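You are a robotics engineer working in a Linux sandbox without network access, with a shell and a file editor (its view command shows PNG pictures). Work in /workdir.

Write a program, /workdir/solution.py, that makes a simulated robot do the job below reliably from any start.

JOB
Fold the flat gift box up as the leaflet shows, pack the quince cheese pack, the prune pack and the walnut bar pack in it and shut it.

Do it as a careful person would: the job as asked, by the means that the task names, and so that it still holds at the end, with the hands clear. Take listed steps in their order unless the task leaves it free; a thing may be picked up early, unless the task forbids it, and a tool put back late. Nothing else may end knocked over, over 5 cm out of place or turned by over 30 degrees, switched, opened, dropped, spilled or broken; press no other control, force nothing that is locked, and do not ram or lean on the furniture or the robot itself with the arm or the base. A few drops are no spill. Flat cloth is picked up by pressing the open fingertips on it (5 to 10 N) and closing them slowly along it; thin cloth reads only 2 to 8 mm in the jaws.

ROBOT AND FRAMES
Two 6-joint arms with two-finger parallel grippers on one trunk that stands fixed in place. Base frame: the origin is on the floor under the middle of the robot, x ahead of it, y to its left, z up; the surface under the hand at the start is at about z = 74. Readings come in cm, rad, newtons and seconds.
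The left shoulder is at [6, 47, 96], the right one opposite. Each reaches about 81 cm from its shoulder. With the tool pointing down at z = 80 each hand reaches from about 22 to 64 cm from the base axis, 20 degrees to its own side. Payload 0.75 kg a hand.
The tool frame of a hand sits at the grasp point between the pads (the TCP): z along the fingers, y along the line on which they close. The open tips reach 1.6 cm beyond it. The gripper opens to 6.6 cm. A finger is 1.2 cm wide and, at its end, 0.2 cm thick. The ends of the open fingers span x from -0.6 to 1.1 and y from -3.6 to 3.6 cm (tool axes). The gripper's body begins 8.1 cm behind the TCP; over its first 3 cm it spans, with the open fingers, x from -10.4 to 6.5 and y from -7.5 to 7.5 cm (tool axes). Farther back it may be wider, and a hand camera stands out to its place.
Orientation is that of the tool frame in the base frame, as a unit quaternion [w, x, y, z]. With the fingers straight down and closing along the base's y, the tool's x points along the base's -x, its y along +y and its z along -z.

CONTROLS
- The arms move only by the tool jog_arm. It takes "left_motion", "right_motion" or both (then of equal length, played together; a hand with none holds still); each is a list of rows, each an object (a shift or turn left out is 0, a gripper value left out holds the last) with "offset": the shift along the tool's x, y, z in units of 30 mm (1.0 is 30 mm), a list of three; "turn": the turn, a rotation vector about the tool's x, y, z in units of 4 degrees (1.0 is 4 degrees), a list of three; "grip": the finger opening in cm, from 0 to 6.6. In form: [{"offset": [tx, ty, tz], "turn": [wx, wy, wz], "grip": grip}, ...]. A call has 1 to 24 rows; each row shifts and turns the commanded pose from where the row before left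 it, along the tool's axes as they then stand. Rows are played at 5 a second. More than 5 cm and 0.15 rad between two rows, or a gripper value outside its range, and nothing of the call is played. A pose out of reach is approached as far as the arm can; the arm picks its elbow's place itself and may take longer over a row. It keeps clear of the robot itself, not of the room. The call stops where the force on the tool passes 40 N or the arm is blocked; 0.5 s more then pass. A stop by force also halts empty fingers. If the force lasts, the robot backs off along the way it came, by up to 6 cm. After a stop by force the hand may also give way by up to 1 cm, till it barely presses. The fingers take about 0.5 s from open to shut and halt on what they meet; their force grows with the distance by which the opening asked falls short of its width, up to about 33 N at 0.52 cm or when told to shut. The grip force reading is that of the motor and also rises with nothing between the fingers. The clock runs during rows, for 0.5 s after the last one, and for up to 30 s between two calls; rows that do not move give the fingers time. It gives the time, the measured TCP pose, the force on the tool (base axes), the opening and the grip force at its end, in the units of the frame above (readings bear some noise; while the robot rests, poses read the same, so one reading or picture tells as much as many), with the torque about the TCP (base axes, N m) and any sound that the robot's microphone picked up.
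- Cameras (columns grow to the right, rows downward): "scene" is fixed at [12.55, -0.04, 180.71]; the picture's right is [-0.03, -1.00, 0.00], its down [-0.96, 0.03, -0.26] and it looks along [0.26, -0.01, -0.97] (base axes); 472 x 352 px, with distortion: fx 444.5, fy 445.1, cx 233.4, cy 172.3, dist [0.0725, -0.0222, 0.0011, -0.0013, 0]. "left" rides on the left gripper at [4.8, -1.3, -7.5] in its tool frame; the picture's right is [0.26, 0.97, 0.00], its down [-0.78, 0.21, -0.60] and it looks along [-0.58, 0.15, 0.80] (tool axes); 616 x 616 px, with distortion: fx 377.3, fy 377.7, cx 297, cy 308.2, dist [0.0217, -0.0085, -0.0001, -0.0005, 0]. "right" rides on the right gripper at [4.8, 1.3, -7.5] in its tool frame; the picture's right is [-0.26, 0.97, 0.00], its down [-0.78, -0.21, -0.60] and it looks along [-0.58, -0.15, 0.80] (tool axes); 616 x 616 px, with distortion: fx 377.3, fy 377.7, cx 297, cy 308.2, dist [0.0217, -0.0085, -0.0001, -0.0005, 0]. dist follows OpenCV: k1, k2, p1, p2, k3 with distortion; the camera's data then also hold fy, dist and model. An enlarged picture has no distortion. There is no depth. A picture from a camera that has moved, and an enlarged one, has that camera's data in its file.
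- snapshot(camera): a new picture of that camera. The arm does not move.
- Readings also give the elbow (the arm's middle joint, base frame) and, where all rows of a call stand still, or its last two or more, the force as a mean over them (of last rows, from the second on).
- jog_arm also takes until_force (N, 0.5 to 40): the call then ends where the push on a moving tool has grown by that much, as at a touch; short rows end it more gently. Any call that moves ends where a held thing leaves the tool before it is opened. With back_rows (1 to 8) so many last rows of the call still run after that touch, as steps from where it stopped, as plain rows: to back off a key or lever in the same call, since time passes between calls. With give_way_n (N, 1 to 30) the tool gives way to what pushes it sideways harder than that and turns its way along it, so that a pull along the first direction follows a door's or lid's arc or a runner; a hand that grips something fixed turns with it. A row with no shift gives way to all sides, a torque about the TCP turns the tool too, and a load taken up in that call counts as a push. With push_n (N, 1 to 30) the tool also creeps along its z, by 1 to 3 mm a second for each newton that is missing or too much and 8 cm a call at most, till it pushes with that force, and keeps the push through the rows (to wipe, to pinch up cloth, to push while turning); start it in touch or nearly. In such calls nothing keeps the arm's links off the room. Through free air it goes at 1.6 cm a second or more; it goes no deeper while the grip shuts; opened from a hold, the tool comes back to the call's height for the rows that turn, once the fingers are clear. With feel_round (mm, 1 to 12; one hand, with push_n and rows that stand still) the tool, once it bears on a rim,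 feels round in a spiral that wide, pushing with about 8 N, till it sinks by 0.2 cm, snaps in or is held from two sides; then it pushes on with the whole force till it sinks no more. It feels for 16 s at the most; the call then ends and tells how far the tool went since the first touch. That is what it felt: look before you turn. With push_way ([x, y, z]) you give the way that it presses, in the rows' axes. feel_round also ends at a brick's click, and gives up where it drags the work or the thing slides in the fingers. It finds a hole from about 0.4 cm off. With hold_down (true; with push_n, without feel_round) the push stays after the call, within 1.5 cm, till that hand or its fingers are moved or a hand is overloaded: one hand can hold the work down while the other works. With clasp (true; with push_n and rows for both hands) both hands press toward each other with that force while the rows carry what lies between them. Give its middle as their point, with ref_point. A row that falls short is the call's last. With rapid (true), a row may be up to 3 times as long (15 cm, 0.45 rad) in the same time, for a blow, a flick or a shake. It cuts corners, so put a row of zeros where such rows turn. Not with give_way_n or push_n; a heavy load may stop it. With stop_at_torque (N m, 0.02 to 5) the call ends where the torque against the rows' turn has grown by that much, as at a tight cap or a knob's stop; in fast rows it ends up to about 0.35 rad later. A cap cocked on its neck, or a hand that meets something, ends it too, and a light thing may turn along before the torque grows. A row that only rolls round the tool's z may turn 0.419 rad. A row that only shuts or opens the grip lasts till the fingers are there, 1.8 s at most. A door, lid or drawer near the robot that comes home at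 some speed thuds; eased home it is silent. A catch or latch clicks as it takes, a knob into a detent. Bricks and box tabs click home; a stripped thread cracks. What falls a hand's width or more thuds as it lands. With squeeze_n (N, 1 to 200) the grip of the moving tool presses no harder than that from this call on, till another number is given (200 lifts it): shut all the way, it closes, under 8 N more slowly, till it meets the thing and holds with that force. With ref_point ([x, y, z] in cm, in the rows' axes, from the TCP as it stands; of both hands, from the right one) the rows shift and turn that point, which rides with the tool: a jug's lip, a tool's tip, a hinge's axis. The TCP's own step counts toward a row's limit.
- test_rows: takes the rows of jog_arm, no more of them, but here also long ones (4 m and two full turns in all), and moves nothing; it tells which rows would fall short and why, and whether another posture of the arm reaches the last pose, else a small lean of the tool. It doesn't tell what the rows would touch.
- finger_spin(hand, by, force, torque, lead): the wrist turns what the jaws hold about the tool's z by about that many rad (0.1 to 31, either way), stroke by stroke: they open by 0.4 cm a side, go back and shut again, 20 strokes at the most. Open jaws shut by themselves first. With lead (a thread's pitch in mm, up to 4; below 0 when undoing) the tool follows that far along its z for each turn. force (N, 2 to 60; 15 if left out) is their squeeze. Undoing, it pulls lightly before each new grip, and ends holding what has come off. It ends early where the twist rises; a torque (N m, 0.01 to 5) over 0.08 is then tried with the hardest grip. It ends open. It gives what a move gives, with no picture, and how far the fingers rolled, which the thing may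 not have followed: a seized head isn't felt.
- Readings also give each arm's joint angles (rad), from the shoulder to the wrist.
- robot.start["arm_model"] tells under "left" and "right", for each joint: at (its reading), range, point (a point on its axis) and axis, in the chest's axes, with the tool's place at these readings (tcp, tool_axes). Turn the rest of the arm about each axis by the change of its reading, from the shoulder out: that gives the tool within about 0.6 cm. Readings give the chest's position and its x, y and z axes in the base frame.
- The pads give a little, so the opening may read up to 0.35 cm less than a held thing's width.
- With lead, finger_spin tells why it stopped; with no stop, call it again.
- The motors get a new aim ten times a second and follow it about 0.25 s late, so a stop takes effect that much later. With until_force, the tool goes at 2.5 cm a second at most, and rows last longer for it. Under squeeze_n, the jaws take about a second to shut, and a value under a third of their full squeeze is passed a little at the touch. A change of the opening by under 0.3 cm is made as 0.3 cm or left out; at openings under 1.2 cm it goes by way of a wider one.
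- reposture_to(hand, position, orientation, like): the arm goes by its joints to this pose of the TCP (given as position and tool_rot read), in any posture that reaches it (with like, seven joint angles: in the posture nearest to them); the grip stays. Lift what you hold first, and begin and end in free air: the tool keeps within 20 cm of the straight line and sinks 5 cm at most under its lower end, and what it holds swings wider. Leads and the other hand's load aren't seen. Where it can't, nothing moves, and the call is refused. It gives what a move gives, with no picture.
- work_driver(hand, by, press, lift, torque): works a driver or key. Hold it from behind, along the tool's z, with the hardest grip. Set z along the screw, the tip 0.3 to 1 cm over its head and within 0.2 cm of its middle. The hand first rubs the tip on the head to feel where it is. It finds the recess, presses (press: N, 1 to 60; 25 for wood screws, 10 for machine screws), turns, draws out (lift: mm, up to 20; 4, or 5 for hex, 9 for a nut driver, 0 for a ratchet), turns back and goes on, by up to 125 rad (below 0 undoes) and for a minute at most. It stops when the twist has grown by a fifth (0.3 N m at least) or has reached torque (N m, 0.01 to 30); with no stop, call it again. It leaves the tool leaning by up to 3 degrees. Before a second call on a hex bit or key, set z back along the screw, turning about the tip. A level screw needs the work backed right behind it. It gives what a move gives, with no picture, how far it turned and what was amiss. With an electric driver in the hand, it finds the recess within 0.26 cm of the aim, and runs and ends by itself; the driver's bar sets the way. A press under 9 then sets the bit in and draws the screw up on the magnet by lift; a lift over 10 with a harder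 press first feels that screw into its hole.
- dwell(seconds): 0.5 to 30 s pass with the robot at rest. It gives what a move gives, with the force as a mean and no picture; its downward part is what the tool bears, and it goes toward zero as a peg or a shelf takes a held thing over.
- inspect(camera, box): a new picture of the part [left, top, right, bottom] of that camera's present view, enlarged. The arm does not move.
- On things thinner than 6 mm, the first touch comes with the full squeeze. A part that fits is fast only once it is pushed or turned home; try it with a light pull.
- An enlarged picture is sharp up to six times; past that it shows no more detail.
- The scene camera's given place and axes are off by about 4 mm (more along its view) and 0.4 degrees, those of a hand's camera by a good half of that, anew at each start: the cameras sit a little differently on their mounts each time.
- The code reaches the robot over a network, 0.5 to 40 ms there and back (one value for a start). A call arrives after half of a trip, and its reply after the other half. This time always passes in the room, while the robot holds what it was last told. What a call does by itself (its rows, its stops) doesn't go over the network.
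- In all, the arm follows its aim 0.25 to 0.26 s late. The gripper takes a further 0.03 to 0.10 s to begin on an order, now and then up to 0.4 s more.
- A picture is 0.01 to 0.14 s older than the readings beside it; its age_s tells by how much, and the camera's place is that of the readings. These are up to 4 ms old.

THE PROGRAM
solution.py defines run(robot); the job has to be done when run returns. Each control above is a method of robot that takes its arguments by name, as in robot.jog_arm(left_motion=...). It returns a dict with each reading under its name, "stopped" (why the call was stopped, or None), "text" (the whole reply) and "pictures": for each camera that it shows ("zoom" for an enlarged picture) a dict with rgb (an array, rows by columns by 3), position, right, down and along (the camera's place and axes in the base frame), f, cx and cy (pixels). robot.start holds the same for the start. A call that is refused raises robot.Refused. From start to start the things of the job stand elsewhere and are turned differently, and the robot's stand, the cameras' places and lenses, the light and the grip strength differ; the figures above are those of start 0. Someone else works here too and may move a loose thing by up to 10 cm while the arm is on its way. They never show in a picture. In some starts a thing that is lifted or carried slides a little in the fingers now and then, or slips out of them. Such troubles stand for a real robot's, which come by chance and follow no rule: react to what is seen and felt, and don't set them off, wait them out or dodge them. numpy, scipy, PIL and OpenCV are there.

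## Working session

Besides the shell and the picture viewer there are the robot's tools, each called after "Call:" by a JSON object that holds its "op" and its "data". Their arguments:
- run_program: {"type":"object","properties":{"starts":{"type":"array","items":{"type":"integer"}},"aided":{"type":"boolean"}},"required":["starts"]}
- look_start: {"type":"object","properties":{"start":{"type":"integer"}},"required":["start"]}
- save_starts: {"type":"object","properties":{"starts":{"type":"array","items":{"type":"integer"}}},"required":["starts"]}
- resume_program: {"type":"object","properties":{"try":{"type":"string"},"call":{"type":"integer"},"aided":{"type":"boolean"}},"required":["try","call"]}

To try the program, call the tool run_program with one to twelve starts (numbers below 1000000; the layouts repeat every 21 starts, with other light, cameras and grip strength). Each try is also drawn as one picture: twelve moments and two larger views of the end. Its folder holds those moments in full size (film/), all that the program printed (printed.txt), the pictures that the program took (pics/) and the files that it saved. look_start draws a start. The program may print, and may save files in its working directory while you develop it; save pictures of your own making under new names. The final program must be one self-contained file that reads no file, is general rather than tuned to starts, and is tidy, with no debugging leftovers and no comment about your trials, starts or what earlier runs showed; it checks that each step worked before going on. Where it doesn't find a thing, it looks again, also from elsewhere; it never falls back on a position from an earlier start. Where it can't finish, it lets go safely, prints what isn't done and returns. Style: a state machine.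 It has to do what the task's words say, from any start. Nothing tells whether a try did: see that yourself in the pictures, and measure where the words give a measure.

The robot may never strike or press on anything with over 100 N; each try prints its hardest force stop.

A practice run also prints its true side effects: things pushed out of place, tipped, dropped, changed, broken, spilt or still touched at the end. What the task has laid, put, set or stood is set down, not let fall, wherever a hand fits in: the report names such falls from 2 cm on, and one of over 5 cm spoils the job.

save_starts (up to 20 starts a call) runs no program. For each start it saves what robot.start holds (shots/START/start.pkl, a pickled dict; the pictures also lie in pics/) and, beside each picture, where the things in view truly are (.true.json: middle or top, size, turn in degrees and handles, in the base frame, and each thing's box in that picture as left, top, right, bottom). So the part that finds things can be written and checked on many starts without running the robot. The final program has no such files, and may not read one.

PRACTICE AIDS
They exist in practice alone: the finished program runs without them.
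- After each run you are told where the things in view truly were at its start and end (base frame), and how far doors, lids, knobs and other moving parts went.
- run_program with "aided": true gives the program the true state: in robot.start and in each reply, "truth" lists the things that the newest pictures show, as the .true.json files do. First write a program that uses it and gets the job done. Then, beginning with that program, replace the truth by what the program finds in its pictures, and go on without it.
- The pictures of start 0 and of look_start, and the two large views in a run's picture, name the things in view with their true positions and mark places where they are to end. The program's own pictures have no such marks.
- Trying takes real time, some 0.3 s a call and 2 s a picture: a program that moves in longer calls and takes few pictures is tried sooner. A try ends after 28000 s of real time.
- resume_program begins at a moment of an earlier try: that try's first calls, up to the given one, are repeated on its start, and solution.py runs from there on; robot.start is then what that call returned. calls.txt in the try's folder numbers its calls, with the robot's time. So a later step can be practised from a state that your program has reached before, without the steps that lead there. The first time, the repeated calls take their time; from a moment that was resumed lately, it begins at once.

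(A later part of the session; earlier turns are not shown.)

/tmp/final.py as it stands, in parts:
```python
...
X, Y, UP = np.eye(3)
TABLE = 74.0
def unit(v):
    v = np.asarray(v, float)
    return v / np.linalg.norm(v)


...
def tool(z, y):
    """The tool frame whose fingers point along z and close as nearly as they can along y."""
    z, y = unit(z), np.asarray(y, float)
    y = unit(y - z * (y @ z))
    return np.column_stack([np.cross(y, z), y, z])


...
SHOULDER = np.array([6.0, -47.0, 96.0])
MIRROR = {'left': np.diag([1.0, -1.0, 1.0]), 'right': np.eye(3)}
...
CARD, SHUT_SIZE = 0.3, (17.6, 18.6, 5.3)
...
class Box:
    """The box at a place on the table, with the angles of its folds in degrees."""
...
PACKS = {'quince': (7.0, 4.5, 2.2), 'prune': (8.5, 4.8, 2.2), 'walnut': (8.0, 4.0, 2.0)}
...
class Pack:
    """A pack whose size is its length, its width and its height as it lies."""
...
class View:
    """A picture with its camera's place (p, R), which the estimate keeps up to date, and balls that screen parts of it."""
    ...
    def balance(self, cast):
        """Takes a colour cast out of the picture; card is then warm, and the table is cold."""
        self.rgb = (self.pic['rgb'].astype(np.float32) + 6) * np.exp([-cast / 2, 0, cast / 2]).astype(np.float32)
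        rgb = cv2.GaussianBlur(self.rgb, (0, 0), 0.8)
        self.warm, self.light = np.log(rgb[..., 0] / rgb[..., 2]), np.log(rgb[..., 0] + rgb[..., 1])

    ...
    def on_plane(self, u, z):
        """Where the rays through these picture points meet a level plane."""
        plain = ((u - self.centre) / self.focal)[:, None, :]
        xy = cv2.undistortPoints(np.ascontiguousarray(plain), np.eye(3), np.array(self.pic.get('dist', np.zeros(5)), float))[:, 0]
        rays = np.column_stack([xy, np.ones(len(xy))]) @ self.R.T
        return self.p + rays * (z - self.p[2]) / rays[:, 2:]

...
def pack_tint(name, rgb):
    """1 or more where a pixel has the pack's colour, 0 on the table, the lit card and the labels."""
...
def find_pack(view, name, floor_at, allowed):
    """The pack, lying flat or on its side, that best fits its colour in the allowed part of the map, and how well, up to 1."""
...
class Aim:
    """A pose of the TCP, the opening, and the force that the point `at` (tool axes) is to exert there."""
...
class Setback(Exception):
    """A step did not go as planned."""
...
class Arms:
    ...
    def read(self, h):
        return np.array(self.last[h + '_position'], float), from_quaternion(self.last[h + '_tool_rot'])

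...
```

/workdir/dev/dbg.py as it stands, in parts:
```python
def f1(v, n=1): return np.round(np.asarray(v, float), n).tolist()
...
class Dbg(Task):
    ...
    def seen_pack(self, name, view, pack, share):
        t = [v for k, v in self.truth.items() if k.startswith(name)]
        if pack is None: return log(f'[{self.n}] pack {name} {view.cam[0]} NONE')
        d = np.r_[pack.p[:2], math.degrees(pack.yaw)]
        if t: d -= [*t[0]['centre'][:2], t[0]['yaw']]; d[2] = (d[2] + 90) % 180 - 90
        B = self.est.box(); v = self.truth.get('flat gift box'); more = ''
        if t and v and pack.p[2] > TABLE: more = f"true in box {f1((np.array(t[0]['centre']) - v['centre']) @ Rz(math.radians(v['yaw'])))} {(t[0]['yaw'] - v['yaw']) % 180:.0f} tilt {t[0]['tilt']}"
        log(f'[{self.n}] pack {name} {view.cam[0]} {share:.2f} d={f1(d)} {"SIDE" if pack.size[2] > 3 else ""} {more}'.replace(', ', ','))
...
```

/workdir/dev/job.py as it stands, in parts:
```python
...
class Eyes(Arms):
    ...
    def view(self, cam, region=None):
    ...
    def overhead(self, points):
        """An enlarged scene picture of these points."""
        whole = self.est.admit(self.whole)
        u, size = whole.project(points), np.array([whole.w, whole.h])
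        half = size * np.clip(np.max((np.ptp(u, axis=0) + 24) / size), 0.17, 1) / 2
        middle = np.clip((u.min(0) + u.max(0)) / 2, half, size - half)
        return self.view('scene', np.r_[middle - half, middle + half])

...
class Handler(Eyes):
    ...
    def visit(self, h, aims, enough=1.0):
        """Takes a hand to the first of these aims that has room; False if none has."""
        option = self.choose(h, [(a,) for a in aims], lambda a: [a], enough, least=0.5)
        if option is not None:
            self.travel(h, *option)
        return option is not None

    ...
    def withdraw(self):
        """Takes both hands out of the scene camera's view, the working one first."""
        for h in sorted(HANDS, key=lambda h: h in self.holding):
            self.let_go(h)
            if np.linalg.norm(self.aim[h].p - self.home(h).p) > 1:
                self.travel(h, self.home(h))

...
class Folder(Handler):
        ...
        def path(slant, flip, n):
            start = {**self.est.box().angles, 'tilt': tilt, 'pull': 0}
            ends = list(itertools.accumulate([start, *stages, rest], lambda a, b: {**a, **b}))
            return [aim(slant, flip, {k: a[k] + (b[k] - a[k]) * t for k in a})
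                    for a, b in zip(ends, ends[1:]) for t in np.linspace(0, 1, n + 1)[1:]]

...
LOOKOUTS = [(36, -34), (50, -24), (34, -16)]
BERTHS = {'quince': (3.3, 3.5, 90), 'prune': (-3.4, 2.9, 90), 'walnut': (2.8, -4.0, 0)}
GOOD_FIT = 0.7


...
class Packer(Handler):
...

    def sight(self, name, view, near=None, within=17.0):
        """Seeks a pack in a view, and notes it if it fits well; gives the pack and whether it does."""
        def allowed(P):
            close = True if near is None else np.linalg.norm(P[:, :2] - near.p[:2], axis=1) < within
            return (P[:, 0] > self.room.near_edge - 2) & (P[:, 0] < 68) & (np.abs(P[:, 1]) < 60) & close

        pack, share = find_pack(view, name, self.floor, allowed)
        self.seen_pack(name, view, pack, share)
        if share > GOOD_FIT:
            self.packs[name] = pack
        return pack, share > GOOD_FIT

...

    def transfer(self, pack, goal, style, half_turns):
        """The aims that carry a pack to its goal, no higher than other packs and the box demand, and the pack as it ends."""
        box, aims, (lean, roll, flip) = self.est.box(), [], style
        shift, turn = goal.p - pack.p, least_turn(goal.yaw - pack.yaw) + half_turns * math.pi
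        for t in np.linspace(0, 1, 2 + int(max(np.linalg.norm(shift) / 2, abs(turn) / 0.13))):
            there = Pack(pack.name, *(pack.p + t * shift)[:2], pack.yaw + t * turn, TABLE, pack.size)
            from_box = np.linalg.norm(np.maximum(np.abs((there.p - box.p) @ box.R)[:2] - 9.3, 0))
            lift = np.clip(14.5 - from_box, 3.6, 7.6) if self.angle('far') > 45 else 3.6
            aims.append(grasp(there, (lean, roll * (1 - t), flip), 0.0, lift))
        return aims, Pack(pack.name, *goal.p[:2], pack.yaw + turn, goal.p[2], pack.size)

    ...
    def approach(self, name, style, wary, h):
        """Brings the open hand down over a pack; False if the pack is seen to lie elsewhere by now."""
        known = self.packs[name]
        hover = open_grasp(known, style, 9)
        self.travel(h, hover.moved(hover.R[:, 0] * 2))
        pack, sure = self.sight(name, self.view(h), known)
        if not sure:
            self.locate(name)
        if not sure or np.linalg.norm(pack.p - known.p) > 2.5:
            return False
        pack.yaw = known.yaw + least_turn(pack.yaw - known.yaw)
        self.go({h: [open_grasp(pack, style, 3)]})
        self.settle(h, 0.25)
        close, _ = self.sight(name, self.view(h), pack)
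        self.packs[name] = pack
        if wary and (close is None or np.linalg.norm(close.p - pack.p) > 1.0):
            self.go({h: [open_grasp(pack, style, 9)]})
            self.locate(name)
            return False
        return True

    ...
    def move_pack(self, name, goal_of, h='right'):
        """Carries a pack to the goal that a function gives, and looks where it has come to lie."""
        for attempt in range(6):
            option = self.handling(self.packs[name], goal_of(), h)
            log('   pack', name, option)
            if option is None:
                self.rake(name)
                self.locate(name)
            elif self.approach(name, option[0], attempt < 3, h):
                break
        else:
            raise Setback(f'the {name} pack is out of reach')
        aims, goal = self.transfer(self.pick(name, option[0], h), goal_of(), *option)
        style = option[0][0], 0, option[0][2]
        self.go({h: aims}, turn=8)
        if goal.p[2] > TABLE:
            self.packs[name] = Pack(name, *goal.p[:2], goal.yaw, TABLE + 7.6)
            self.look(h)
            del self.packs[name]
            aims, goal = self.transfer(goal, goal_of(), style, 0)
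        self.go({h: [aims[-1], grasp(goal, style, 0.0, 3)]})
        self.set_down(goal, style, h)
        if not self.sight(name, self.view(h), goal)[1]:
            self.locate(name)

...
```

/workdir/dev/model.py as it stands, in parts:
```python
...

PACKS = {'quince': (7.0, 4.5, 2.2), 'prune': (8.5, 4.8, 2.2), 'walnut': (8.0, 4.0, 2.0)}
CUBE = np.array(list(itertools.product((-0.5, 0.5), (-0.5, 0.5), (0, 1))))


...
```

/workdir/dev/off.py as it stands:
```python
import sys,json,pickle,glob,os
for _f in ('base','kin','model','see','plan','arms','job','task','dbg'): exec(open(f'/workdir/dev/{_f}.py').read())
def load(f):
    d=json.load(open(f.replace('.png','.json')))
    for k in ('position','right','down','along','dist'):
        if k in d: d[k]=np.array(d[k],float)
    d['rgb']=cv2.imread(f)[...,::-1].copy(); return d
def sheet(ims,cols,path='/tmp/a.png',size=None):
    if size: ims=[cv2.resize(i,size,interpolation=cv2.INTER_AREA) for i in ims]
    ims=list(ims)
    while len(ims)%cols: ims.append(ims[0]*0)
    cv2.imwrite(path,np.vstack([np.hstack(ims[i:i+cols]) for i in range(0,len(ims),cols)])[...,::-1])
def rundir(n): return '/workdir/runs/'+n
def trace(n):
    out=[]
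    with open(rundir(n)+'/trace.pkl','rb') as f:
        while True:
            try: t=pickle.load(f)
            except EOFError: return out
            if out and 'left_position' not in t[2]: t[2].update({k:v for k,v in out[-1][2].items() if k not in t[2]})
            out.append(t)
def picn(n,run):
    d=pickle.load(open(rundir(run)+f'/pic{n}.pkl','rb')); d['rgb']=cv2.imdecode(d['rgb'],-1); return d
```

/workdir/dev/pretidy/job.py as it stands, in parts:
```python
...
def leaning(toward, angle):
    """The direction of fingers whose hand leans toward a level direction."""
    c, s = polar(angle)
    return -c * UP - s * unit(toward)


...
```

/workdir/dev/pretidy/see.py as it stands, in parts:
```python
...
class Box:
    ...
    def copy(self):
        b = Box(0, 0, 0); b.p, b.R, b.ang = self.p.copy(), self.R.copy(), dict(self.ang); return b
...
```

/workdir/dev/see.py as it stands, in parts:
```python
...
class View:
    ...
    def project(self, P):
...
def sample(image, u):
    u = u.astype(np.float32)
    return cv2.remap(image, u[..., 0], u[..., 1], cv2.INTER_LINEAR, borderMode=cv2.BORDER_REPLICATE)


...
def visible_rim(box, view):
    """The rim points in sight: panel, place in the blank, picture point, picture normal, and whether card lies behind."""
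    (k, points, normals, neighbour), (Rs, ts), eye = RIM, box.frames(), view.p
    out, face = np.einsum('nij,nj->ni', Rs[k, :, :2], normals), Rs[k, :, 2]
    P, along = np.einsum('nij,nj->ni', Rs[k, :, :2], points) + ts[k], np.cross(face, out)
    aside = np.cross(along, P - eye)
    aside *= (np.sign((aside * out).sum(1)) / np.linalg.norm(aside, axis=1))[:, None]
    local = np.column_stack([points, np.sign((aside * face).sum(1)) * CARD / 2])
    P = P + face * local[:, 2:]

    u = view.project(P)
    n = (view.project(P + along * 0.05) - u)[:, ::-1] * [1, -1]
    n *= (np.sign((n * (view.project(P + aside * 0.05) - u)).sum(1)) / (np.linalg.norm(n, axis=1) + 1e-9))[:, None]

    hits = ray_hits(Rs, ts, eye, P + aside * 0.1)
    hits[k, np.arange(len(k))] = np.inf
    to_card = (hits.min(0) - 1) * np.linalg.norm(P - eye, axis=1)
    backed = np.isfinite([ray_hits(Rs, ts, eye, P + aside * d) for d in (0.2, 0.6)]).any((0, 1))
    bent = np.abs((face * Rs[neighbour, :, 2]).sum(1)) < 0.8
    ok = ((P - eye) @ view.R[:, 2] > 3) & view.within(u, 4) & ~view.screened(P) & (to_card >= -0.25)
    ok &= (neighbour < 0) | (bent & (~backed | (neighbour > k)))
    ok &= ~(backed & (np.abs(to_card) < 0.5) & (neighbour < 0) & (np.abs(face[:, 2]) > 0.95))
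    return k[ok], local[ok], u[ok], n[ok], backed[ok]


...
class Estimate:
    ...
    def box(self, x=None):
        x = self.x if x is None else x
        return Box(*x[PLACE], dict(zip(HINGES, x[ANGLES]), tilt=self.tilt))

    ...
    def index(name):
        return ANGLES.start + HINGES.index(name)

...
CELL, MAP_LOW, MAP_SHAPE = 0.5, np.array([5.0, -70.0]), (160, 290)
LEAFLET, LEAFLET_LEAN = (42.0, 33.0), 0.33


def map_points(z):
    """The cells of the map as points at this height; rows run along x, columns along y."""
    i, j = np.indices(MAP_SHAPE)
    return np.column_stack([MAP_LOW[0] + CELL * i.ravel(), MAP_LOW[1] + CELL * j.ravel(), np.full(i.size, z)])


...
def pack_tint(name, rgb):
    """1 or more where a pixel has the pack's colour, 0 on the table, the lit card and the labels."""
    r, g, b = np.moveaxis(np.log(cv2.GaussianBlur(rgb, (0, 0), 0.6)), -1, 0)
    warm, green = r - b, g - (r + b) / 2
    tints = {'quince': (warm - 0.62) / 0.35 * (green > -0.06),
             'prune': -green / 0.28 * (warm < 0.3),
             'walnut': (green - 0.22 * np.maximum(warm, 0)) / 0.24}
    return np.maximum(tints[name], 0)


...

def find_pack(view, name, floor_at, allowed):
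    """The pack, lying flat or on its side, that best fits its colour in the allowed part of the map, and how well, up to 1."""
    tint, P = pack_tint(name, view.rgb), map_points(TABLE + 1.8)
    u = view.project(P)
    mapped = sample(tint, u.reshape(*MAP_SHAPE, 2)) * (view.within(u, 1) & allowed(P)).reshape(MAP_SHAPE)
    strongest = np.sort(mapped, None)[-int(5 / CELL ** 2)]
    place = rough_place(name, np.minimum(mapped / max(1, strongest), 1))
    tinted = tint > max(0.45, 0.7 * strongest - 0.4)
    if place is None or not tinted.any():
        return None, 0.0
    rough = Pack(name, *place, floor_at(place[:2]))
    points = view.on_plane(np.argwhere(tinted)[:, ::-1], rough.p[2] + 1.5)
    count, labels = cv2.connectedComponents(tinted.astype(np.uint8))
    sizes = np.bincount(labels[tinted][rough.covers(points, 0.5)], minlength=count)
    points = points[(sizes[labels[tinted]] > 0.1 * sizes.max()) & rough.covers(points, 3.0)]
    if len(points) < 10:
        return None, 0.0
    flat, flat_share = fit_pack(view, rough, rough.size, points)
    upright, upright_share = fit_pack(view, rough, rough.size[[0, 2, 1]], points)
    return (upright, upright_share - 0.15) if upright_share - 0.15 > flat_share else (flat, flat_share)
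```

View /tmp/a.png

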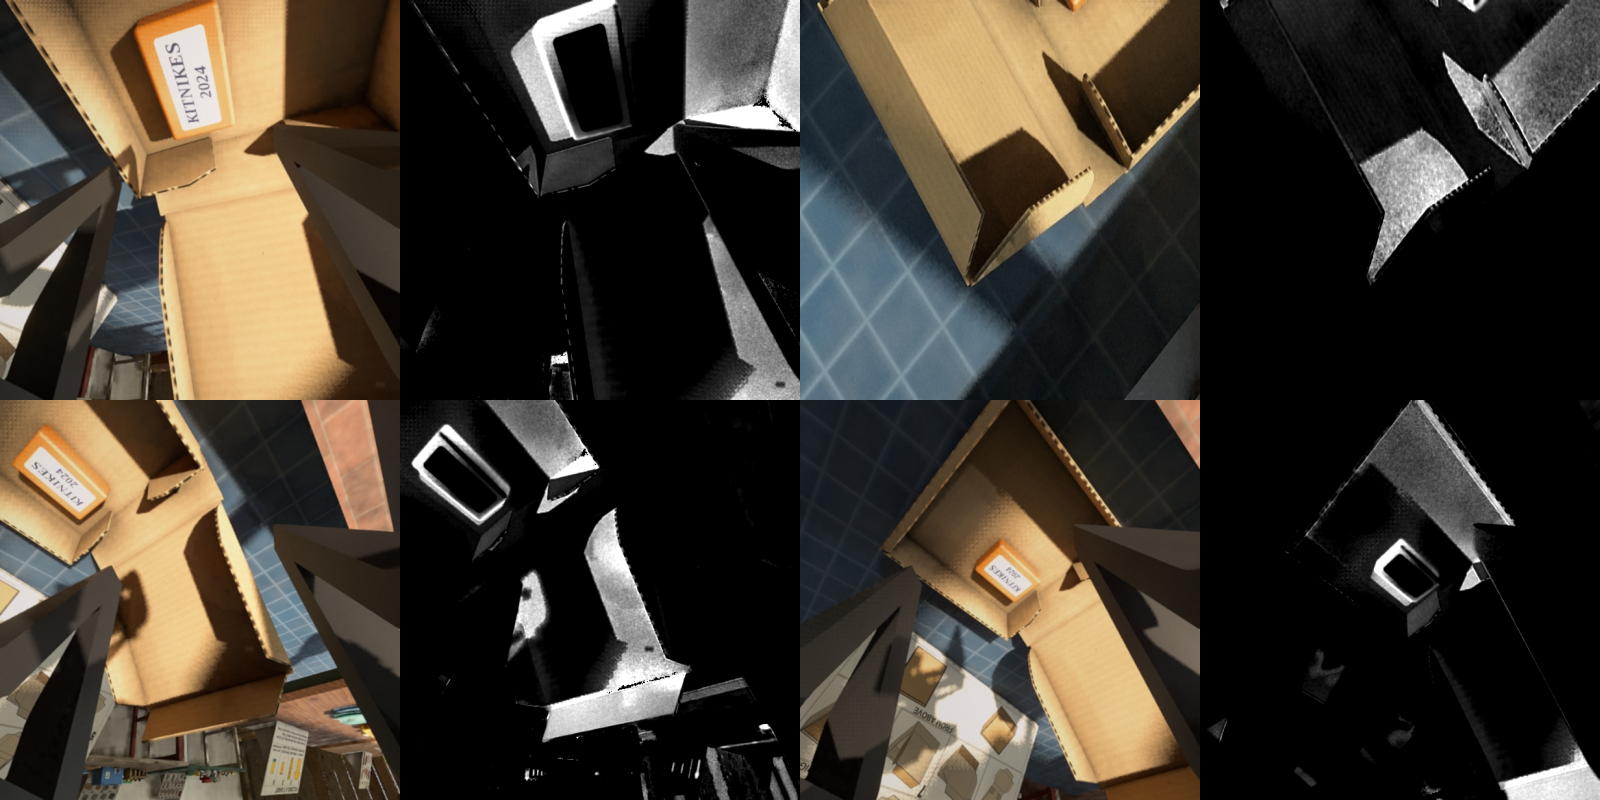

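```bash
cd /workdir/dev; cat > /tmp/lab.py <<'E'
LABEL = np.array([0.815, 0.635])

def find_label(view, name, floor_at, allowed):
    """The flat pack whose label best matches a gap in the pack's colour, and how well, up to 1."""
    tinted, (*top, height) = (pack_tint(name, view.rgb) > 0.45).astype(np.uint8), PACKS[name]
    rims, tree = cv2.findContours(tinted, cv2.RETR_CCOMP, cv2.CHAIN_APPROX_NONE)
    best = None, 0.0
    for rim in (rim[:, 0] for i, rim in enumerate(rims) if tree[0, i, 3] >= 0 and len(rim) > 25):
        floor = floor_at(view.on_plane(rim, TABLE + height).mean(0)[:2])
        points = view.on_plane(rim, floor + height)
        middle, sides, degrees = cv2.minAreaRect(points[:, :2].astype(np.float32))
        filled = cv2.contourArea(points[:, :2].astype(np.float32)) / max(sides[0] * sides[1], 1e-3)
        match = filled - 0.5 * np.abs(np.sort(sides)[::-1] - LABEL * top).max()
        if match > best[1] and allowed(points).all():
            best = Pack(name, *middle, math.radians(degrees + 90 * (sides[1] > sides[0])), floor), match
    return best
E
cat > /tmp/t4.py <<'E'
exec(open('/workdir/dev/off.py').read()); exec(open('/tmp/lab.py').read())
D=pickle.load(open('/tmp/packs.pkl','rb')); out={}
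def err(p,s):
    if p is None: return [np.nan]*3
    d=np.r_[p.p[:2],math.degrees(p.yaw)]-[*s['true']['centre'][:2],s['true']['yaw']]; d[2]=(d[2]+90)%180-90; return d
rows=[]
for s in D:
    v=View(s['pic'],'scene'); v.p,v.R=s['p'],s['R']; v.balance(s['cast'])
    B=Box(*s['box'],{})
    fl=lambda place: TABLE + CARD * (np.abs((np.r_[place, 0] - B.p) @ B.R)[:2] < 8.6).all()
    al=lambda P:(P[:,0]>18)&(P[:,0]<68)&(np.abs(P[:,1])<60)
    a,sa=find_pack(v,s['name'],fl,al); b,sb=find_label(v,s['name'],fl,al)
    rows.append((s['name'],s['cam'],s['run'],s['n'],sa,sb,*err(a,s),*err(b,s),s['true']['tilt']))
pickle.dump(rows,open('/tmp/rows.pkl','wb'))
for nm in PACKS:
  for cam in ('scene','scene_zoom','right'):
    A=np.array([r[4:] for r in rows if r[:2]==(nm,cam)],float); ga,gb=A[:,0]>.7,A[:,1]>.7
    print(nm,cam,len(A),'ok',ga.sum(),gb.sum(),(ga|gb).sum(),'lab share',np.percentile(A[:,1],[5,25,50]).round(2),'| outline',np.percentile(np.hypot(*A[ga,2:4].T),[50,95,100]).round(2),np.abs(A[ga,4]).max().round(1),'| label',np.percentile(np.hypot(*A[gb,5:7].T),[50,95,100]).round(2) if gb.any() else 0,np.abs(A[gb,7]).max().round(1) if gb.any() else 0, 'diff',np.percentile(np.hypot(*(A[gb&ga,5:7]-A[gb&ga,2:4]).T),[50,95,100]).round(2) if gb.any() else 0)
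for r in rows:
    if r[1]!='scene' and (r[4]<=.7 or r[5]<=.7): print(r[:4],np.round(r[4:],2).tolist())
E
time python3 /tmp/t4.py
```

```text
quince scene 41 ok 34 2 34 lab share [0. 0. 0.] | outline [0.54 0.99 2.8 ] 56.4 | label [0.71 0.79 0.8 ] 1.2 diff [0.08 0.1  0.1 ]
quince scene_zoom 40 ok 38 36 38 lab share [0.   0.93 0.95] | outline [0.51 0.99 2.89] 82.4 | label [0.51 0.94 1.21] 1.0 diff [0.03 0.13 0.2 ]
quince right 92 ok 87 88 89 lab share [0.8  0.93 0.95] | outline [ 0.4   0.78 30.73] 36.7 | label [0.41 0.75 0.83] 1.1 diff [0.1  0.15 0.18]
prune scene 38 ok 34 4 34 lab share [0.   0.47 0.56] | outline [0.5  0.98 1.05] 3.5 | label [0.54 0.66 0.68] 0.7 diff [0.05 0.11 0.12]
prune scene_zoom 38 ok 37 36 37 lab share [0.77 0.94 0.95] | outline [0.57 1.   1.07] 1.5 | label [0.56 1.   1.08] 0.8 diff [0.02 0.04 0.04]
prune right 69 ok 69 69 69 lab share [0.91 0.93 0.95] | outline [0.52 0.75 0.95] 1.1 | label [0.48 0.76 0.9 ] 1.3 diff [0.09 0.13 0.14]
walnut scene 39 ok 39 12 39 lab share [0.   0.53 0.62] | outline [0.58 1.08 1.24] 4.9 | label [0.44 0.86 1.08] 2.4 diff [0.08 0.11 0.11]
walnut scene_zoom 39 ok 39 39 39 lab share [0.92 0.94 0.94] | outline [0.55 0.98 1.38] 1.6 | label [0.56 0.99 1.38] 0.8 diff [0.02 0.03 0.04]
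walnut right 86 ok 83 84 84 lab share [0.86 0.92 0.94] | outline [0.48 0.84 0.94] 2.8 | label [0.48 0.81 0.92] 1.1 diff [0.07 0.11 0.14]
('quince', 'scene_zoom', '053_start16', 25) [0.46, 0.0, -2.19, 2.63, 7.03, nan, nan, nan, 0.0]
('quince', 'right', '055_start30', 25) [0.0, 0.0, nan, nan, nan, nan, nan, nan, 0.0]
('quince', 'right', '055_start30', 27) [0.59, 0.0, -2.99, -1.38, 5.82, nan, nan, nan, 0.0]
('quince', 'right', '055_start30', 29) [0.62, 0.0, 1.38, -0.37, -11.05, nan, nan, nan, 0.0]
('walnut', 'right', '055_start30', 40) [0.35, 0.91, -28.58, 25.61, -83.0, -0.18, -0.21, 0.04, 0.0]
('quince', 'right', '055_start33', 514) [0.74, 0.0, 7.56, 29.79, -36.65, nan, nan, nan, 0.0]
('quince', 'right', '055_start33', 537) [0.58, 0.92, 0.3, 0.37, -0.6, 0.21, 0.23, 0.42, 0.0]
('quince', 'scene_zoom', '055_start37', 25) [0.74, 0.0, -0.65, 0.46, -0.85, nan, nan, nan, 0.0]
('quince', 'scene_zoom', '055_start37', 58) [0.77, 0.0, -2.87, 0.33, 82.43, nan, nan, nan, 0.0]
('prune', 'scene_zoom', '055_start37', 60) [0.35, 0.0, -0.24, 1.49, -71.02, nan, nan, nan, 0.0]
('walnut', 'right', '055_start37', 67) [0.35, 0.0, -35.25, 66.95, 54.98, nan, nan, nan, 0.0]
('walnut', 'right', '055_start37', 77) [0.48, 0.0, -35.79, 83.73, -12.42, nan, nan, nan, 0.0]
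('quince', 'scene_zoom', '055_start37', 492) [0.48, 0.0, -0.93, 1.41, 30.65, nan, nan, nan, 0.0]
('prune', 'scene_zoom', '055_start37', 514) [0.74, 0.0, -0.54, 0.68, -1.48, nan, nan, nan, 0.0]
('quince', 'right', '055_start40', 518) [0.58, 0.93, -0.24, 0.13, -1.03, -0.26, 0.09, 0.25, 0.0]
real	0m57.269s
user	1m41.021s
sys	0m0.929s
```

```bash
cd /workdir/dev; cat > /tmp/t5.py <<'E'
exec(open('/workdir/dev/off.py').read()); exec(open('/tmp/lab.py').read())
D=pickle.load(open('/tmp/packs.pkl','rb')); rows=pickle.load(open('/tmp/rows.pkl','rb'))
print(np.percentile([r[4] for r in rows if r[1]=='scene_zoom'],[5,10,25,50]))
ims=[]
for s,r in zip(D,rows):
    if r[1]!='scene' and r[5]<=.7:
        im=cv2.resize(s['pic']['rgb'],(330,300)); cv2.putText(im,f"{r[0]} {r[2]} {r[3]}",(3,14),0,.5,(255,255,0),1); ims.append(im)
sheet(ims,4)
E
python3 /tmp/t5.py
```

```text
[0.8        0.96774194 0.96774194 1.        ]
```

View /tmp/a.png

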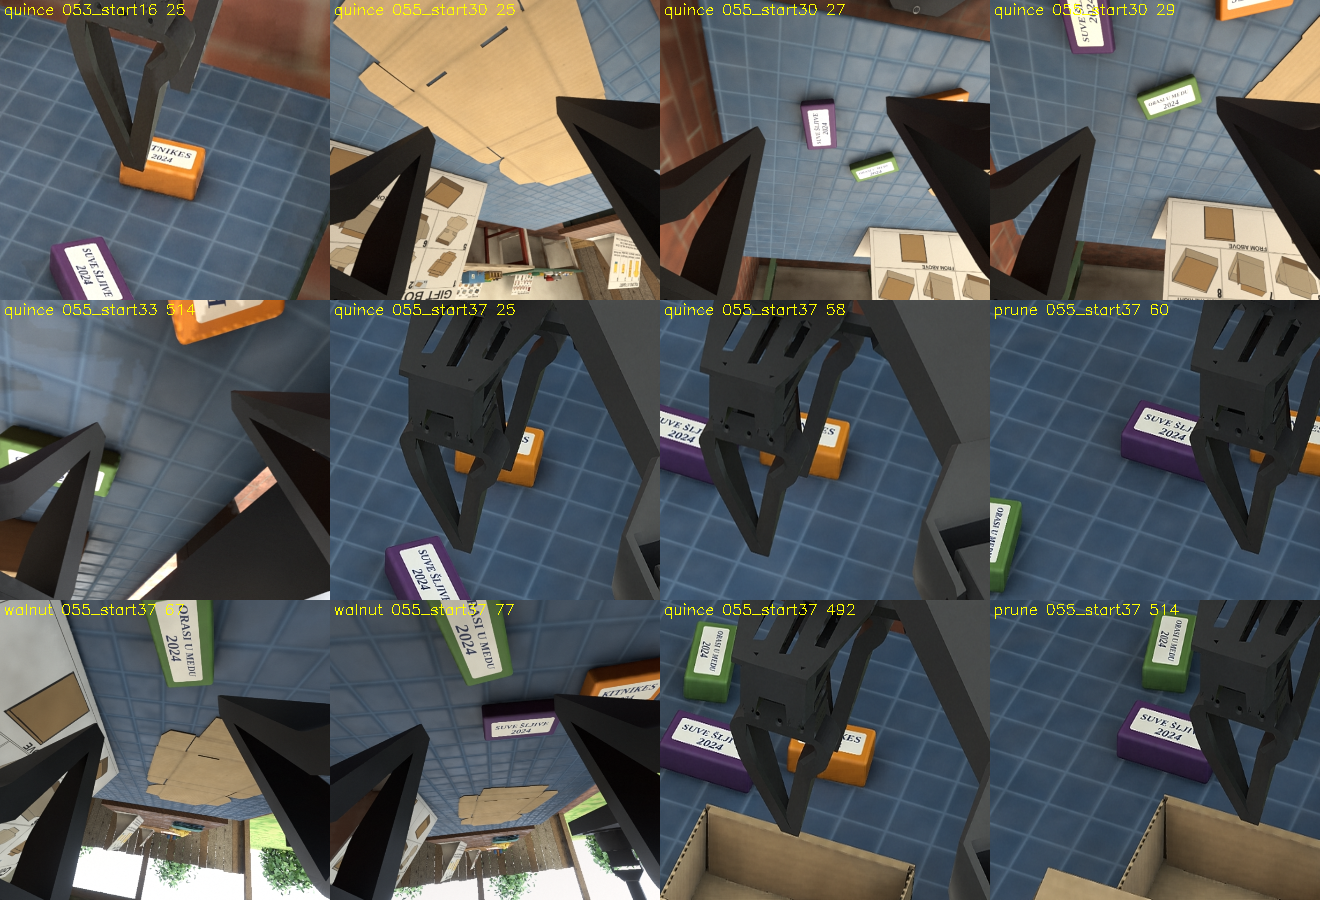

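```bash
cd /workdir/dev; cp -r /workdir/dev /tmp/dev_backup_058; python3 - <<'E'
s=open('see.py').read()
a=s.index('def find_pack(view')
old=s[a:]
new='''def find_outline(view, name, tint, floor_at, allowed):
    """The pack, lying flat or on its side, whose outline best fits its colour, and how well, up to 1."""
    P = map_points(TABLE + 1.8)
'''+old[old.index('    u = view.project(P)'):].rstrip('\n')+'''


def find_label(view, name, tint, floor_at, allowed):
    """The flat pack whose label best fits a gap in its colour, and how well, up to 1; shadows don't disturb this."""
    (*top, height), best = PACKS[name], (None, 0.0)
    rims, tree = cv2.findContours((tint > 0.45).astype(np.uint8), cv2.RETR_CCOMP, cv2.CHAIN_APPROX_NONE)
    for rim in (rim[:, 0] for i, rim in enumerate(rims) if tree[0, i, 3] >= 0 and len(rim) > 25):
        floor = floor_at(view.on_plane(rim, TABLE + height).mean(0)[:2])
        points = view.on_plane(rim, floor + height).astype(np.float32)
        middle, sides, degrees = cv2.minAreaRect(points[:, :2].copy())
        filled = cv2.contourArea(points[:, :2].copy()) / max(sides[0] * sides[1], 1e-3)
        fit = filled - 0.5 * np.abs(np.sort(sides)[::-1] - np.multiply(LABEL_SHARE, top)).max()
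        if fit > best[1] and allowed(points).all():
            best = Pack(name, *middle, math.radians(degrees + 90 * (sides[1] > sides[0])), floor), fit
    return best


def find_pack(view, name, floor_at, allowed):
    """A pack in the allowed part of the table, by its label or else by its outline, and how well it fits, up to 1."""
    tint = pack_tint(name, view.rgb)
    labelled = find_label(view, name, tint, floor_at, allowed)
    if labelled[1] > CLEAR_FIT:
        return labelled
    return max(labelled, find_outline(view, name, tint, floor_at, allowed), key=lambda found: found[1])
'''
s=s[:a]+new
s=s.replace("LEAFLET, LEAFLET_LEAN = (42.0, 33.0), 0.33\n","LEAFLET, LEAFLET_LEAN = (42.0, 33.0), 0.33\nFAIR_FIT, CLEAR_FIT = 0.7, 0.81\n")
open('see.py','w').write(s)
s=open('model.py').read()
s=s.replace("'walnut': (8.0, 4.0, 2.0)}\n","'walnut': (8.0, 4.0, 2.0)}\nLABEL_SHARE = (0.815, 0.635)\n")
open('model.py','w').write(s)
s=open('job.py').read()
s=s.replace("GOOD_FIT = 0.7\n","")
a=s.index('    def sight(self'); b=s.index('    def transfer(self')
s=s[:a]+'''    def sight(self, name, view, near=None):
        """Seeks a pack in a view, and notes it if it fits fairly; gives the pack and how well it fits."""
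        def allowed(P):
            close = True if near is None else np.linalg.norm(P[:, :2] - near.p[:2], axis=1) < 17
            return (P[:, 0] > self.room.near_edge - 2) & (P[:, 0] < 68) & (np.abs(P[:, 1]) < 60) & close

        pack, fit = find_pack(view, name, self.floor, allowed)
        self.seen_pack(name, view, pack, fit)
        if fit > FAIR_FIT:
            self.packs[name] = pack
        return pack, fit

    def searches(self, spots, h='right'):
        """Views of these spots of the table: enlarged scene pictures first, then pictures from a hand."""
        for spot in spots:
            yield self.overhead(np.r_[spot, TABLE] + CUBE * [18, 18, 2])
        for spot in spots:
            outward = unit((np.r_[spot, 0] - MIRROR[h] @ SHOULDER) * [1, 1, 0])
            aims = [Aim(np.r_[spot, TABLE + 20] - outward * d, tool(leaning(-outward, lean), np.cross(UP, outward)), 6.6)
                    for d, lean in ((6, 0), (12, 15), (20, 30))]
            if self.visit(h, aims):
                yield self.view(h)

    def locate(self, name):
        """Finds a pack anew, with both hands out of the way; looks from more places until it shows clearly."""
        self.withdraw()
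        self.packs.pop(name, None)
        self.whole = self.view('scene')
        (rough, _), best = self.sight(name, self.whole), (None, FAIR_FIT)
        for view in self.searches(([] if rough is None else [rough.p[:2]]) + [self.est.box().p[:2], *LOOKOUTS]):
            best = max(best, self.sight(name, view), key=lambda found: found[1])
            if best[1] > CLEAR_FIT:
                break
        if best[0] is None:
            raise Setback(f'the {name} pack is not in sight')
        self.packs[name] = best[0]

'''+s[b:]
s=s.replace("""        pack, sure = self.sight(name, self.view(h), known)
        if not sure:
            self.locate(name)
        if not sure or np.linalg.norm(pack.p - known.p) > 2.5:
""","""        pack, fit = self.sight(name, self.view(h), known)
        if fit <= FAIR_FIT:
            self.locate(name)
        if fit <= FAIR_FIT or np.linalg.norm(pack.p - known.p) > 2.5:
""")
s=s.replace("        if not self.sight(name, self.view(h), goal)[1]:\n","        if self.sight(name, self.view(h), goal)[1] <= CLEAR_FIT:\n")
open('job.py','w').write(s)
E
grep -n "GOOD_FIT\|sight(" *.py | grep -v "^e[0-9]"
cat > /tmp/t6.py <<'E'
exec(open('/workdir/dev/off.py').read())
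for f in sorted(glob.glob('/workdir/runs/058_start45/pics/*.png'))[-75:-40]:
    n=os.path.basename(f)
    p=load(f); v=View(p,'scene'); v.balance(0 if 'right' in n or 'left' in n else -.09)
    al=lambda P:(P[:,0]>18)&(P[:,0]<68)&(np.abs(P[:,1])<60)
    t=pack_tint('quince',v.rgb); fl=lambda q:TABLE+CARD
    a,sa=find_label(v,'quince',t,fl,al); b,sb=find_outline(v,'quince',t,fl,al)
    print(n,v.w,v.h,round(sa,2),a and f1([*a.p[:2],math.degrees(a.yaw)%180]),round(sb,2),b and f1([*b.p[:2],math.degrees(b.yaw)%180]))
E
python3 /tmp/t6.py
```

```text
job.py:926:    def sight(self, name, view, near=None):
job.py:954:        (rough, _), best = self.sight(name, self.whole), (None, FAIR_FIT)
job.py:956:            best = max(best, self.sight(name, view), key=lambda found: found[1])
job.py:990:        pack, fit = self.sight(name, self.view(h), known)
job.py:998:        close, _ = self.sight(name, self.view(h), pack)
job.py:1077:        if self.sight(name, self.view(h), goal)[1] <= CLEAR_FIT:
457_zoom.png 472 351 0.0 None 0.58 [39.1, -25.6, 2.2]
466_zoom.png 472 351 0.0 None 0.77 [39.0, -25.6, 0.4]
469_right.png 616 616 0.0 None 0.52 [32.4, 19.5, 108.5]
470_zoom.png 472 351 0.0 None 0.77 [39.1, -25.6, 0.6]
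475_left.png 616 616 0.0 None 0.45 [24.5, -36.6, 168.5]
476_zoom.png 472 351 0.23 [32.3, 25.6, 86.9] 0.77 [39.1, -25.6, 1.0]
485_zoom.png 472 351 0.0 None 0.59 [39.3, -25.2, 2.6]
487_right.png 616 616 0.0 None 0.71 [33.3, 19.9, 95.8]
493_left.png 616 616 0.0 None 0.39 [31.6, 22.9, 76.1]
494_zoom.png 472 351 0.0 None 0.77 [39.2, -25.6, 1.2]
503_zoom.png 472 351 0.0 None 0.74 [39.3, -25.7, 179.7]
505_right.png 616 616 0.0 None 0.55 [35.1, -24.9, 176.5]
521_zoom.png 472 351 0.0 None 0.74 [39.2, -25.7, 1.3]
523_right.png 616 616 0.86 [36.8, -25.4, 174.6] 0.94 [36.7, -25.3, 175.2]
532_scene.png 472 352 0.67 [39.3, -25.6, 178.6] 0.71 [39.4, -25.7, 178.5]
533_zoom.png 472 351 0.94 [39.1, -25.6, 0.4] 0.97 [39.2, -25.6, 0.9]
535_right.png 616 616 0.88 [38.8, -26.4, 170.5] 0.9 [38.9, -26.4, 169.3]
538_right.png 616 616 0.88 [39.3, -26.7, 170.1] 0.97 [39.2, -26.7, 169.9]
542_right.png 616 616 0.0 None 0.52 [47.0, 10.7, 80.0]
548_right.png 616 616 0.0 None 0.35 [31.3, 7.3, 138.0]
550_scene.png 472 352 0.0 None 0.58 [34.8, 14.8, 75.8]
551_zoom.png 472 351 0.0 None 0.55 [33.9, 14.2, 98.1]
553_right.png 616 616 0.0 None 0.4 [34.9, 15.5, 61.5]
555_right.png 616 616 0.0 None 0.65 [41.2, -1.4, 69.4]
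557_right.png 616 616 0.0 None 0.0 None
559_right.png 616 616 0.0 None 0.3 [42.6, -11.3, 162.0]
561_right.png 616 616 0.0 None 0.45 [43.2, -2.5, 16.0]
565_zoom.png 472 351 0.82 [41.0, -0.2, 84.4] 0.61 [41.3, -0.2, 86.6]
566_scene.png 472 352 0.0 None 0.58 [34.8, 14.8, 75.8]
567_zoom.png 472 351 0.0 None 0.55 [34.8, 15.0, 77.4]
569_right.png 616 616 0.15 [37.9, -1.6, 77.5] 0.27 [36.6, 16.7, 101.9]
571_right.png 616 616 0.0 None 0.65 [41.3, -1.4, 69.3]
573_right.png 616 616 0.0 None 0.0 None
575_right.png 616 616 0.0 None 0.32 [42.8, -10.3, 150.8]
577_right.png 616 616 0.0 None 0.55 [43.7, -2.8, 29.2]
```

```bash
cd /workdir/dev; python3 - <<'E'
s=open('see.py').read()
s=s.replace('''    """1 or more where a pixel has the pack's colour, 0 on the table, the lit card and the labels."""''','''    """1 or more where a pixel has the pack's colour, 0 or less on the table, the lit card and the labels."""''')
s=s.replace('''    tints = {'quince': (warm - 0.62) / 0.35 * (green > -0.06),
             'prune': -green / 0.28 * (warm < 0.3),
             'walnut': (green - 0.22 * np.maximum(warm, 0)) / 0.24}
    return np.maximum(tints[name], 0)
''','''    return {'quince': np.minimum((warm - 0.62) / 0.35, np.where(green > -0.06, np.inf, 0)).astype(np.float32),
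            'prune': -green / 0.28 * (warm < 0.3),
            'walnut': (green - 0.22 * np.maximum(warm, 0)) / 0.24}[name]
''')
s=s.replace("    mapped = sample(tint, u.reshape","    mapped = sample(np.maximum(tint, 0), u.reshape")
s=s.replace('''    rims, tree = cv2.findContours((tint > 0.45).astype(np.uint8), cv2.RETR_CCOMP, cv2.CHAIN_APPROX_NONE)
    for rim in (rim[:, 0] for i, rim in enumerate(rims) if tree[0, i, 3] >= 0 and len(rim) > 25):
''','''    for rim in (rim for level in (0.45, 0.25, -0.4) for rim in gaps(tint > level)):
''')
s=s.replace('''def find_label(''','''def gaps(mask):
    """The rims of the sizeable holes in a mask, as picture points."""
    rims, tree = cv2.findContours(mask.astype(np.uint8), cv2.RETR_CCOMP, cv2.CHAIN_APPROX_NONE)
    return [rim[:, 0] for i, rim in enumerate(rims) if tree[0, i, 3] >= 0 and cv2.contourArea(rim) > 100]


def find_label(''')
open('see.py','w').write(s)
E
python3 /tmp/t6.py
sed -i "s/; exec(open('\/tmp\/lab.py').read())//; s/a,sa=find_pack(v,s\['name'\],fl,al); b,sb=find_label(v,s\['name'\],fl,al)/t=pack_tint(s['name'],v.rgb); a,sa=find_outline(v,s['name'],t,fl,al); b,sb=find_label(v,s['name'],t,fl,al)/" /tmp/t4.py; time python3 /tmp/t4.py
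```

```text
457_zoom.png 472 351 0.0 None 0.58 [39.1, -25.6, 2.2]
466_zoom.png 472 351 0.0 None 0.77 [39.0, -25.6, 0.4]
469_right.png 616 616 0.0 None 0.52 [32.4, 19.5, 108.5]
470_zoom.png 472 351 0.59 [49.0, 17.3, 82.6] 0.77 [39.1, -25.6, 0.6]
475_left.png 616 616 0.25 [43.9, 18.1, 177.0] 0.45 [24.5, -36.6, 168.5]
476_zoom.png 472 351 0.23 [32.3, 25.6, 86.9] 0.77 [39.1, -25.6, 1.0]
485_zoom.png 472 351 0.0 None 0.59 [39.3, -25.2, 2.6]
487_right.png 616 616 0.24 [45.0, 10.1, 35.5] 0.71 [33.3, 19.9, 95.8]
493_left.png 616 616 0.0 None 0.39 [31.6, 22.9, 76.1]
494_zoom.png 472 351 0.0 None 0.77 [39.2, -25.6, 1.2]
503_zoom.png 472 351 0.0 None 0.74 [39.3, -25.7, 179.7]
505_right.png 616 616 0.0 None 0.55 [35.1, -24.9, 176.5]
521_zoom.png 472 351 0.0 None 0.74 [39.2, -25.7, 1.3]
523_right.png 616 616 0.86 [36.8, -25.4, 174.6] 0.94 [36.7, -25.3, 175.2]
532_scene.png 472 352 0.85 [39.3, -25.6, 178.6] 0.71 [39.4, -25.7, 178.5]
533_zoom.png 472 351 0.95 [39.1, -25.6, 0.4] 0.97 [39.2, -25.6, 0.9]
535_right.png 616 616 0.88 [38.8, -26.4, 170.5] 0.9 [38.9, -26.4, 169.3]
538_right.png 616 616 0.88 [39.3, -26.7, 170.1] 0.97 [39.2, -26.7, 169.9]
542_right.png 616 616 0.0 None 0.52 [47.0, 10.7, 80.0]
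548_right.png 616 616 0.74 [40.8, -0.3, 76.6] 0.35 [31.3, 7.3, 138.0]
550_scene.png 472 352 0.47 [41.1, -0.1, 85.3] 0.58 [34.8, 14.8, 75.8]
551_zoom.png 472 351 0.0 None 0.55 [33.9, 14.2, 98.1]
553_right.png 616 616 0.87 [38.3, -1.7, 76.2] 0.4 [34.9, 15.5, 61.5]
555_right.png 616 616 0.8 [40.9, -1.1, 74.8] 0.65 [41.2, -1.4, 69.4]
557_right.png 616 616 0.0 None 0.0 None
559_right.png 616 616 0.0 None 0.3 [42.6, -11.3, 162.0]
561_right.png 616 616 0.53 [42.9, -1.3, 75.1] 0.45 [43.2, -2.5, 16.0]
565_zoom.png 472 351 0.91 [41.0, -0.2, 84.7] 0.61 [41.3, -0.2, 86.6]
566_scene.png 472 352 0.44 [41.0, -0.1, 85.0] 0.58 [34.8, 14.8, 75.8]
567_zoom.png 472 351 0.0 None 0.55 [34.8, 15.0, 77.4]
569_right.png 616 616 0.87 [38.3, -1.7, 76.4] 0.27 [36.6, 16.7, 101.9]
571_right.png 616 616 0.79 [40.9, -1.0, 76.4] 0.65 [41.3, -1.4, 69.3]
573_right.png 616 616 0.0 None 0.0 None
575_right.png 616 616 0.0 None 0.32 [42.8, -10.3, 150.8]
577_right.png 616 616 0.6 [43.0, -1.2, 74.2] 0.55 [43.7, -2.8, 29.2]
quince scene 41 ok 34 15 35 lab share [0.   0.57 0.66] | outline [0.54 0.99 2.8 ] 56.4 | label [0.58 1.05 1.1 ] 1.2 diff [0.11 0.22 0.26]
quince scene_zoom 40 ok 38 36 38 lab share [0.   0.95 0.95] | outline [0.51 0.99 2.89] 82.4 | label [0.51 0.94 1.21] 1.0 diff [0.04 0.13 0.2 ]
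quince right 92 ok 87 88 89 lab share [0.82 0.94 0.95] | outline [ 0.4   0.78 30.73] 36.7 | label [0.41 0.75 0.83] 1.1 diff [0.1  0.14 0.17]
prune scene 38 ok 34 14 34 lab share [0.24 0.63 0.69] | outline [0.5  0.98 1.05] 3.5 | label [0.55 1.06 1.13] 4.2 diff [0.06 0.15 0.15]
prune scene_zoom 38 ok 37 36 37 lab share [0.77 0.94 0.95] | outline [0.57 1.   1.07] 1.5 | label [0.56 1.   1.08] 0.8 diff [0.02 0.04 0.04]
prune right 69 ok 69 69 69 lab share [0.91 0.94 0.95] | outline [0.52 0.75 0.95] 1.1 | label [0.48 0.76 0.9 ] 1.3 diff [0.09 0.13 0.14]
walnut scene 39 ok 39 25 39 lab share [0.   0.65 0.74] | outline [0.58 1.08 1.24] 4.9 | label [0.55 1.02 1.06] 3.5 diff [0.08 0.11 0.16]
walnut scene_zoom 39 ok 39 39 39 lab share [0.92 0.94 0.94] | outline [0.55 0.98 1.38] 1.6 | label [0.56 0.99 1.38] 0.8 diff [0.02 0.03 0.04]
walnut right 86 ok 83 84 84 lab share [0.87 0.92 0.94] | outline [0.48 0.84 0.94] 2.8 | label [0.48 0.81 0.92] 1.1 diff [0.07 0.11 0.14]
('quince', 'scene_zoom', '053_start16', 25) [0.46, 0.0, -2.19, 2.63, 7.03, nan, nan, nan, 0.0]
('quince', 'right', '055_start30', 25) [0.0, 0.0, nan, nan, nan, nan, nan, nan, 0.0]
('quince', 'right', '055_start30', 27) [0.59, 0.0, -2.99, -1.38, 5.82, nan, nan, nan, 0.0]
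('quince', 'right', '055_start30', 29) [0.62, 0.0, 1.38, -0.37, -11.05, nan, nan, nan, 0.0]
('walnut', 'right', '055_start30', 40) [0.35, 0.91, -28.58, 25.61, -83.0, -0.18, -0.21, 0.04, 0.0]
('quince', 'right', '055_start33', 514) [0.74, 0.0, 7.56, 29.79, -36.65, nan, nan, nan, 0.0]
('quince', 'right', '055_start33', 537) [0.58, 0.96, 0.3, 0.37, -0.6, 0.2, 0.22, 0.35, 0.0]
('quince', 'scene_zoom', '055_start37', 25) [0.74, 0.0, -0.65, 0.46, -0.85, nan, nan, nan, 0.0]
('quince', 'scene_zoom', '055_start37', 58) [0.77, 0.0, -2.87, 0.33, 82.43, nan, nan, nan, 0.0]
('prune', 'scene_zoom', '055_start37', 60) [0.35, 0.0, -0.24, 1.49, -71.02, nan, nan, nan, 0.0]
('walnut', 'right', '055_start37', 67) [0.35, 0.09, -35.25, 66.95, 54.98, -31.7, 37.98, 22.98, 0.0]
('walnut', 'right', '055_start37', 77) [0.48, 0.0, -35.79, 83.73, -12.42, nan, nan, nan, 0.0]
('quince', 'scene_zoom', '055_start37', 492) [0.48, 0.0, -0.93, 1.41, 30.65, nan, nan, nan, 0.0]
('prune', 'scene_zoom', '055_start37', 514) [0.74, 0.0, -0.54, 0.68, -1.48, nan, nan, nan, 0.0]
('quince', 'right', '055_start40', 518) [0.58, 0.95, -0.24, 0.13, -1.03, -0.27, 0.09, 0.07, 0.0]
real	1m2.555s
user	1m49.409s
sys	0m1.526s
```

```bash
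cd /workdir/dev; ls ../runs/058_start41 ../runs/058_start41/film; cat s; cat e1.py; python3 - <<'E'
import cv2
im=cv2.imread('/workdir/runs/058_start41/film.png'); print(im.shape)
E
```

```text
../runs/058_start41:
calls.txt
film
film.png
pics
printed.txt
solution.py

../runs/058_start41/film:
00_0s.png
01_49s.png
02_72s.png
03_133s.png
04_199s.png
05_324s.png
06_458s.png
07_675s.png
08_798s.png
09_986s.png
10_1108s.png
11_1223s.png
#!/usr/bin/env python3
# s [run] : compact summary of all starts of a run
import sys,glob,re
pre=sys.argv[1] if len(sys.argv)>1 else sorted(glob.glob('/workdir/runs/*'))[-1].split('/')[-1][:3]
for d in sorted(glob.glob(f'/workdir/runs/{pre}*')):
    try: L=open(d+'/log.txt').read().split('\n')
    except OSError: print(d,'no log'); continue
    out=[]; last=None; wrong={}
    for i,l in enumerate(L):
        if l.startswith('=='):
            s=l.split()
            if s[1]!=last: out.append(f'{s[1]}{s[2][2:]}')
            last=s[1]
        elif l.startswith('SETBACK'): out.append('\n  !! '+l[8:130]+'\n    ')
        elif l.startswith('   place'): out.append('>')
        elif 'Error' in l or l.startswith('  File'): out.append('\n'+l)
        elif l.startswith('END'): out.append('\n  '+l)
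        elif 'SOUND' in l and 'click' not in l: out.append('['+l.strip()[6:60]+']')
        elif 'SOUND' in l: out.append('click')
        m=re.search(r'WRONG \{(.*?)\}',l)
        if m and '?' not in m[1]:
            for w in m[1].split(', '):
                n,v=w.split(': '); a,b=map(float,v.split('/'))
                if abs(a-b)>9 and abs(a-b-wrong.get(n,0))>5: out.append(f'({n} {v})')
                wrong[n]=a-b
    print(d.split('/')[-1],' '.join(out))
def run(robot):
    b = Dbg(robot)
    b.work(re.sub(r'\d+$', '', b.resumed) if b.resumed else 'orient')
    log('END', b.angs(True), 'real=%d' % (time.time() - T0))
(1000, 1280, 3)
```

```bash
cd /workdir/dev; cat > ends <<'E'
#!/usr/bin/env python3
import sys,glob,cv2,numpy as np
ims=[]
for d in sorted(glob.glob(f'/workdir/runs/{sys.argv[1]}_*')):
    z=sorted(glob.glob(d+'/pics/*_zoom.png'),key=lambda f:int(f.split('/')[-1].split('_')[0]))[-1]
    im=cv2.resize(cv2.imread(z),(320,240),interpolation=cv2.INTER_AREA); cv2.putText(im,d.split('/')[-1],(3,14),0,.5,(0,255,255),1); ims.append(im)
while len(ims)%4: ims.append(ims[0]*0)
cv2.imwrite('/tmp/a.png',np.vstack([np.hstack(ims[i:i+4]) for i in range(0,len(ims),4)]))
E
chmod +x ends; ./ends 058; ./mkfinal /tmp/final.py; timeout 500 python3 replay.py /tmp/final.py 055_start35 /tmp/r.pkl 2>&1 | tail -5; ./mk e1.py
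```

```text
2372 lines, longest 130
The box is folded, packed and shut.
055_start35 final.py 559 of 559 calls 48s
```

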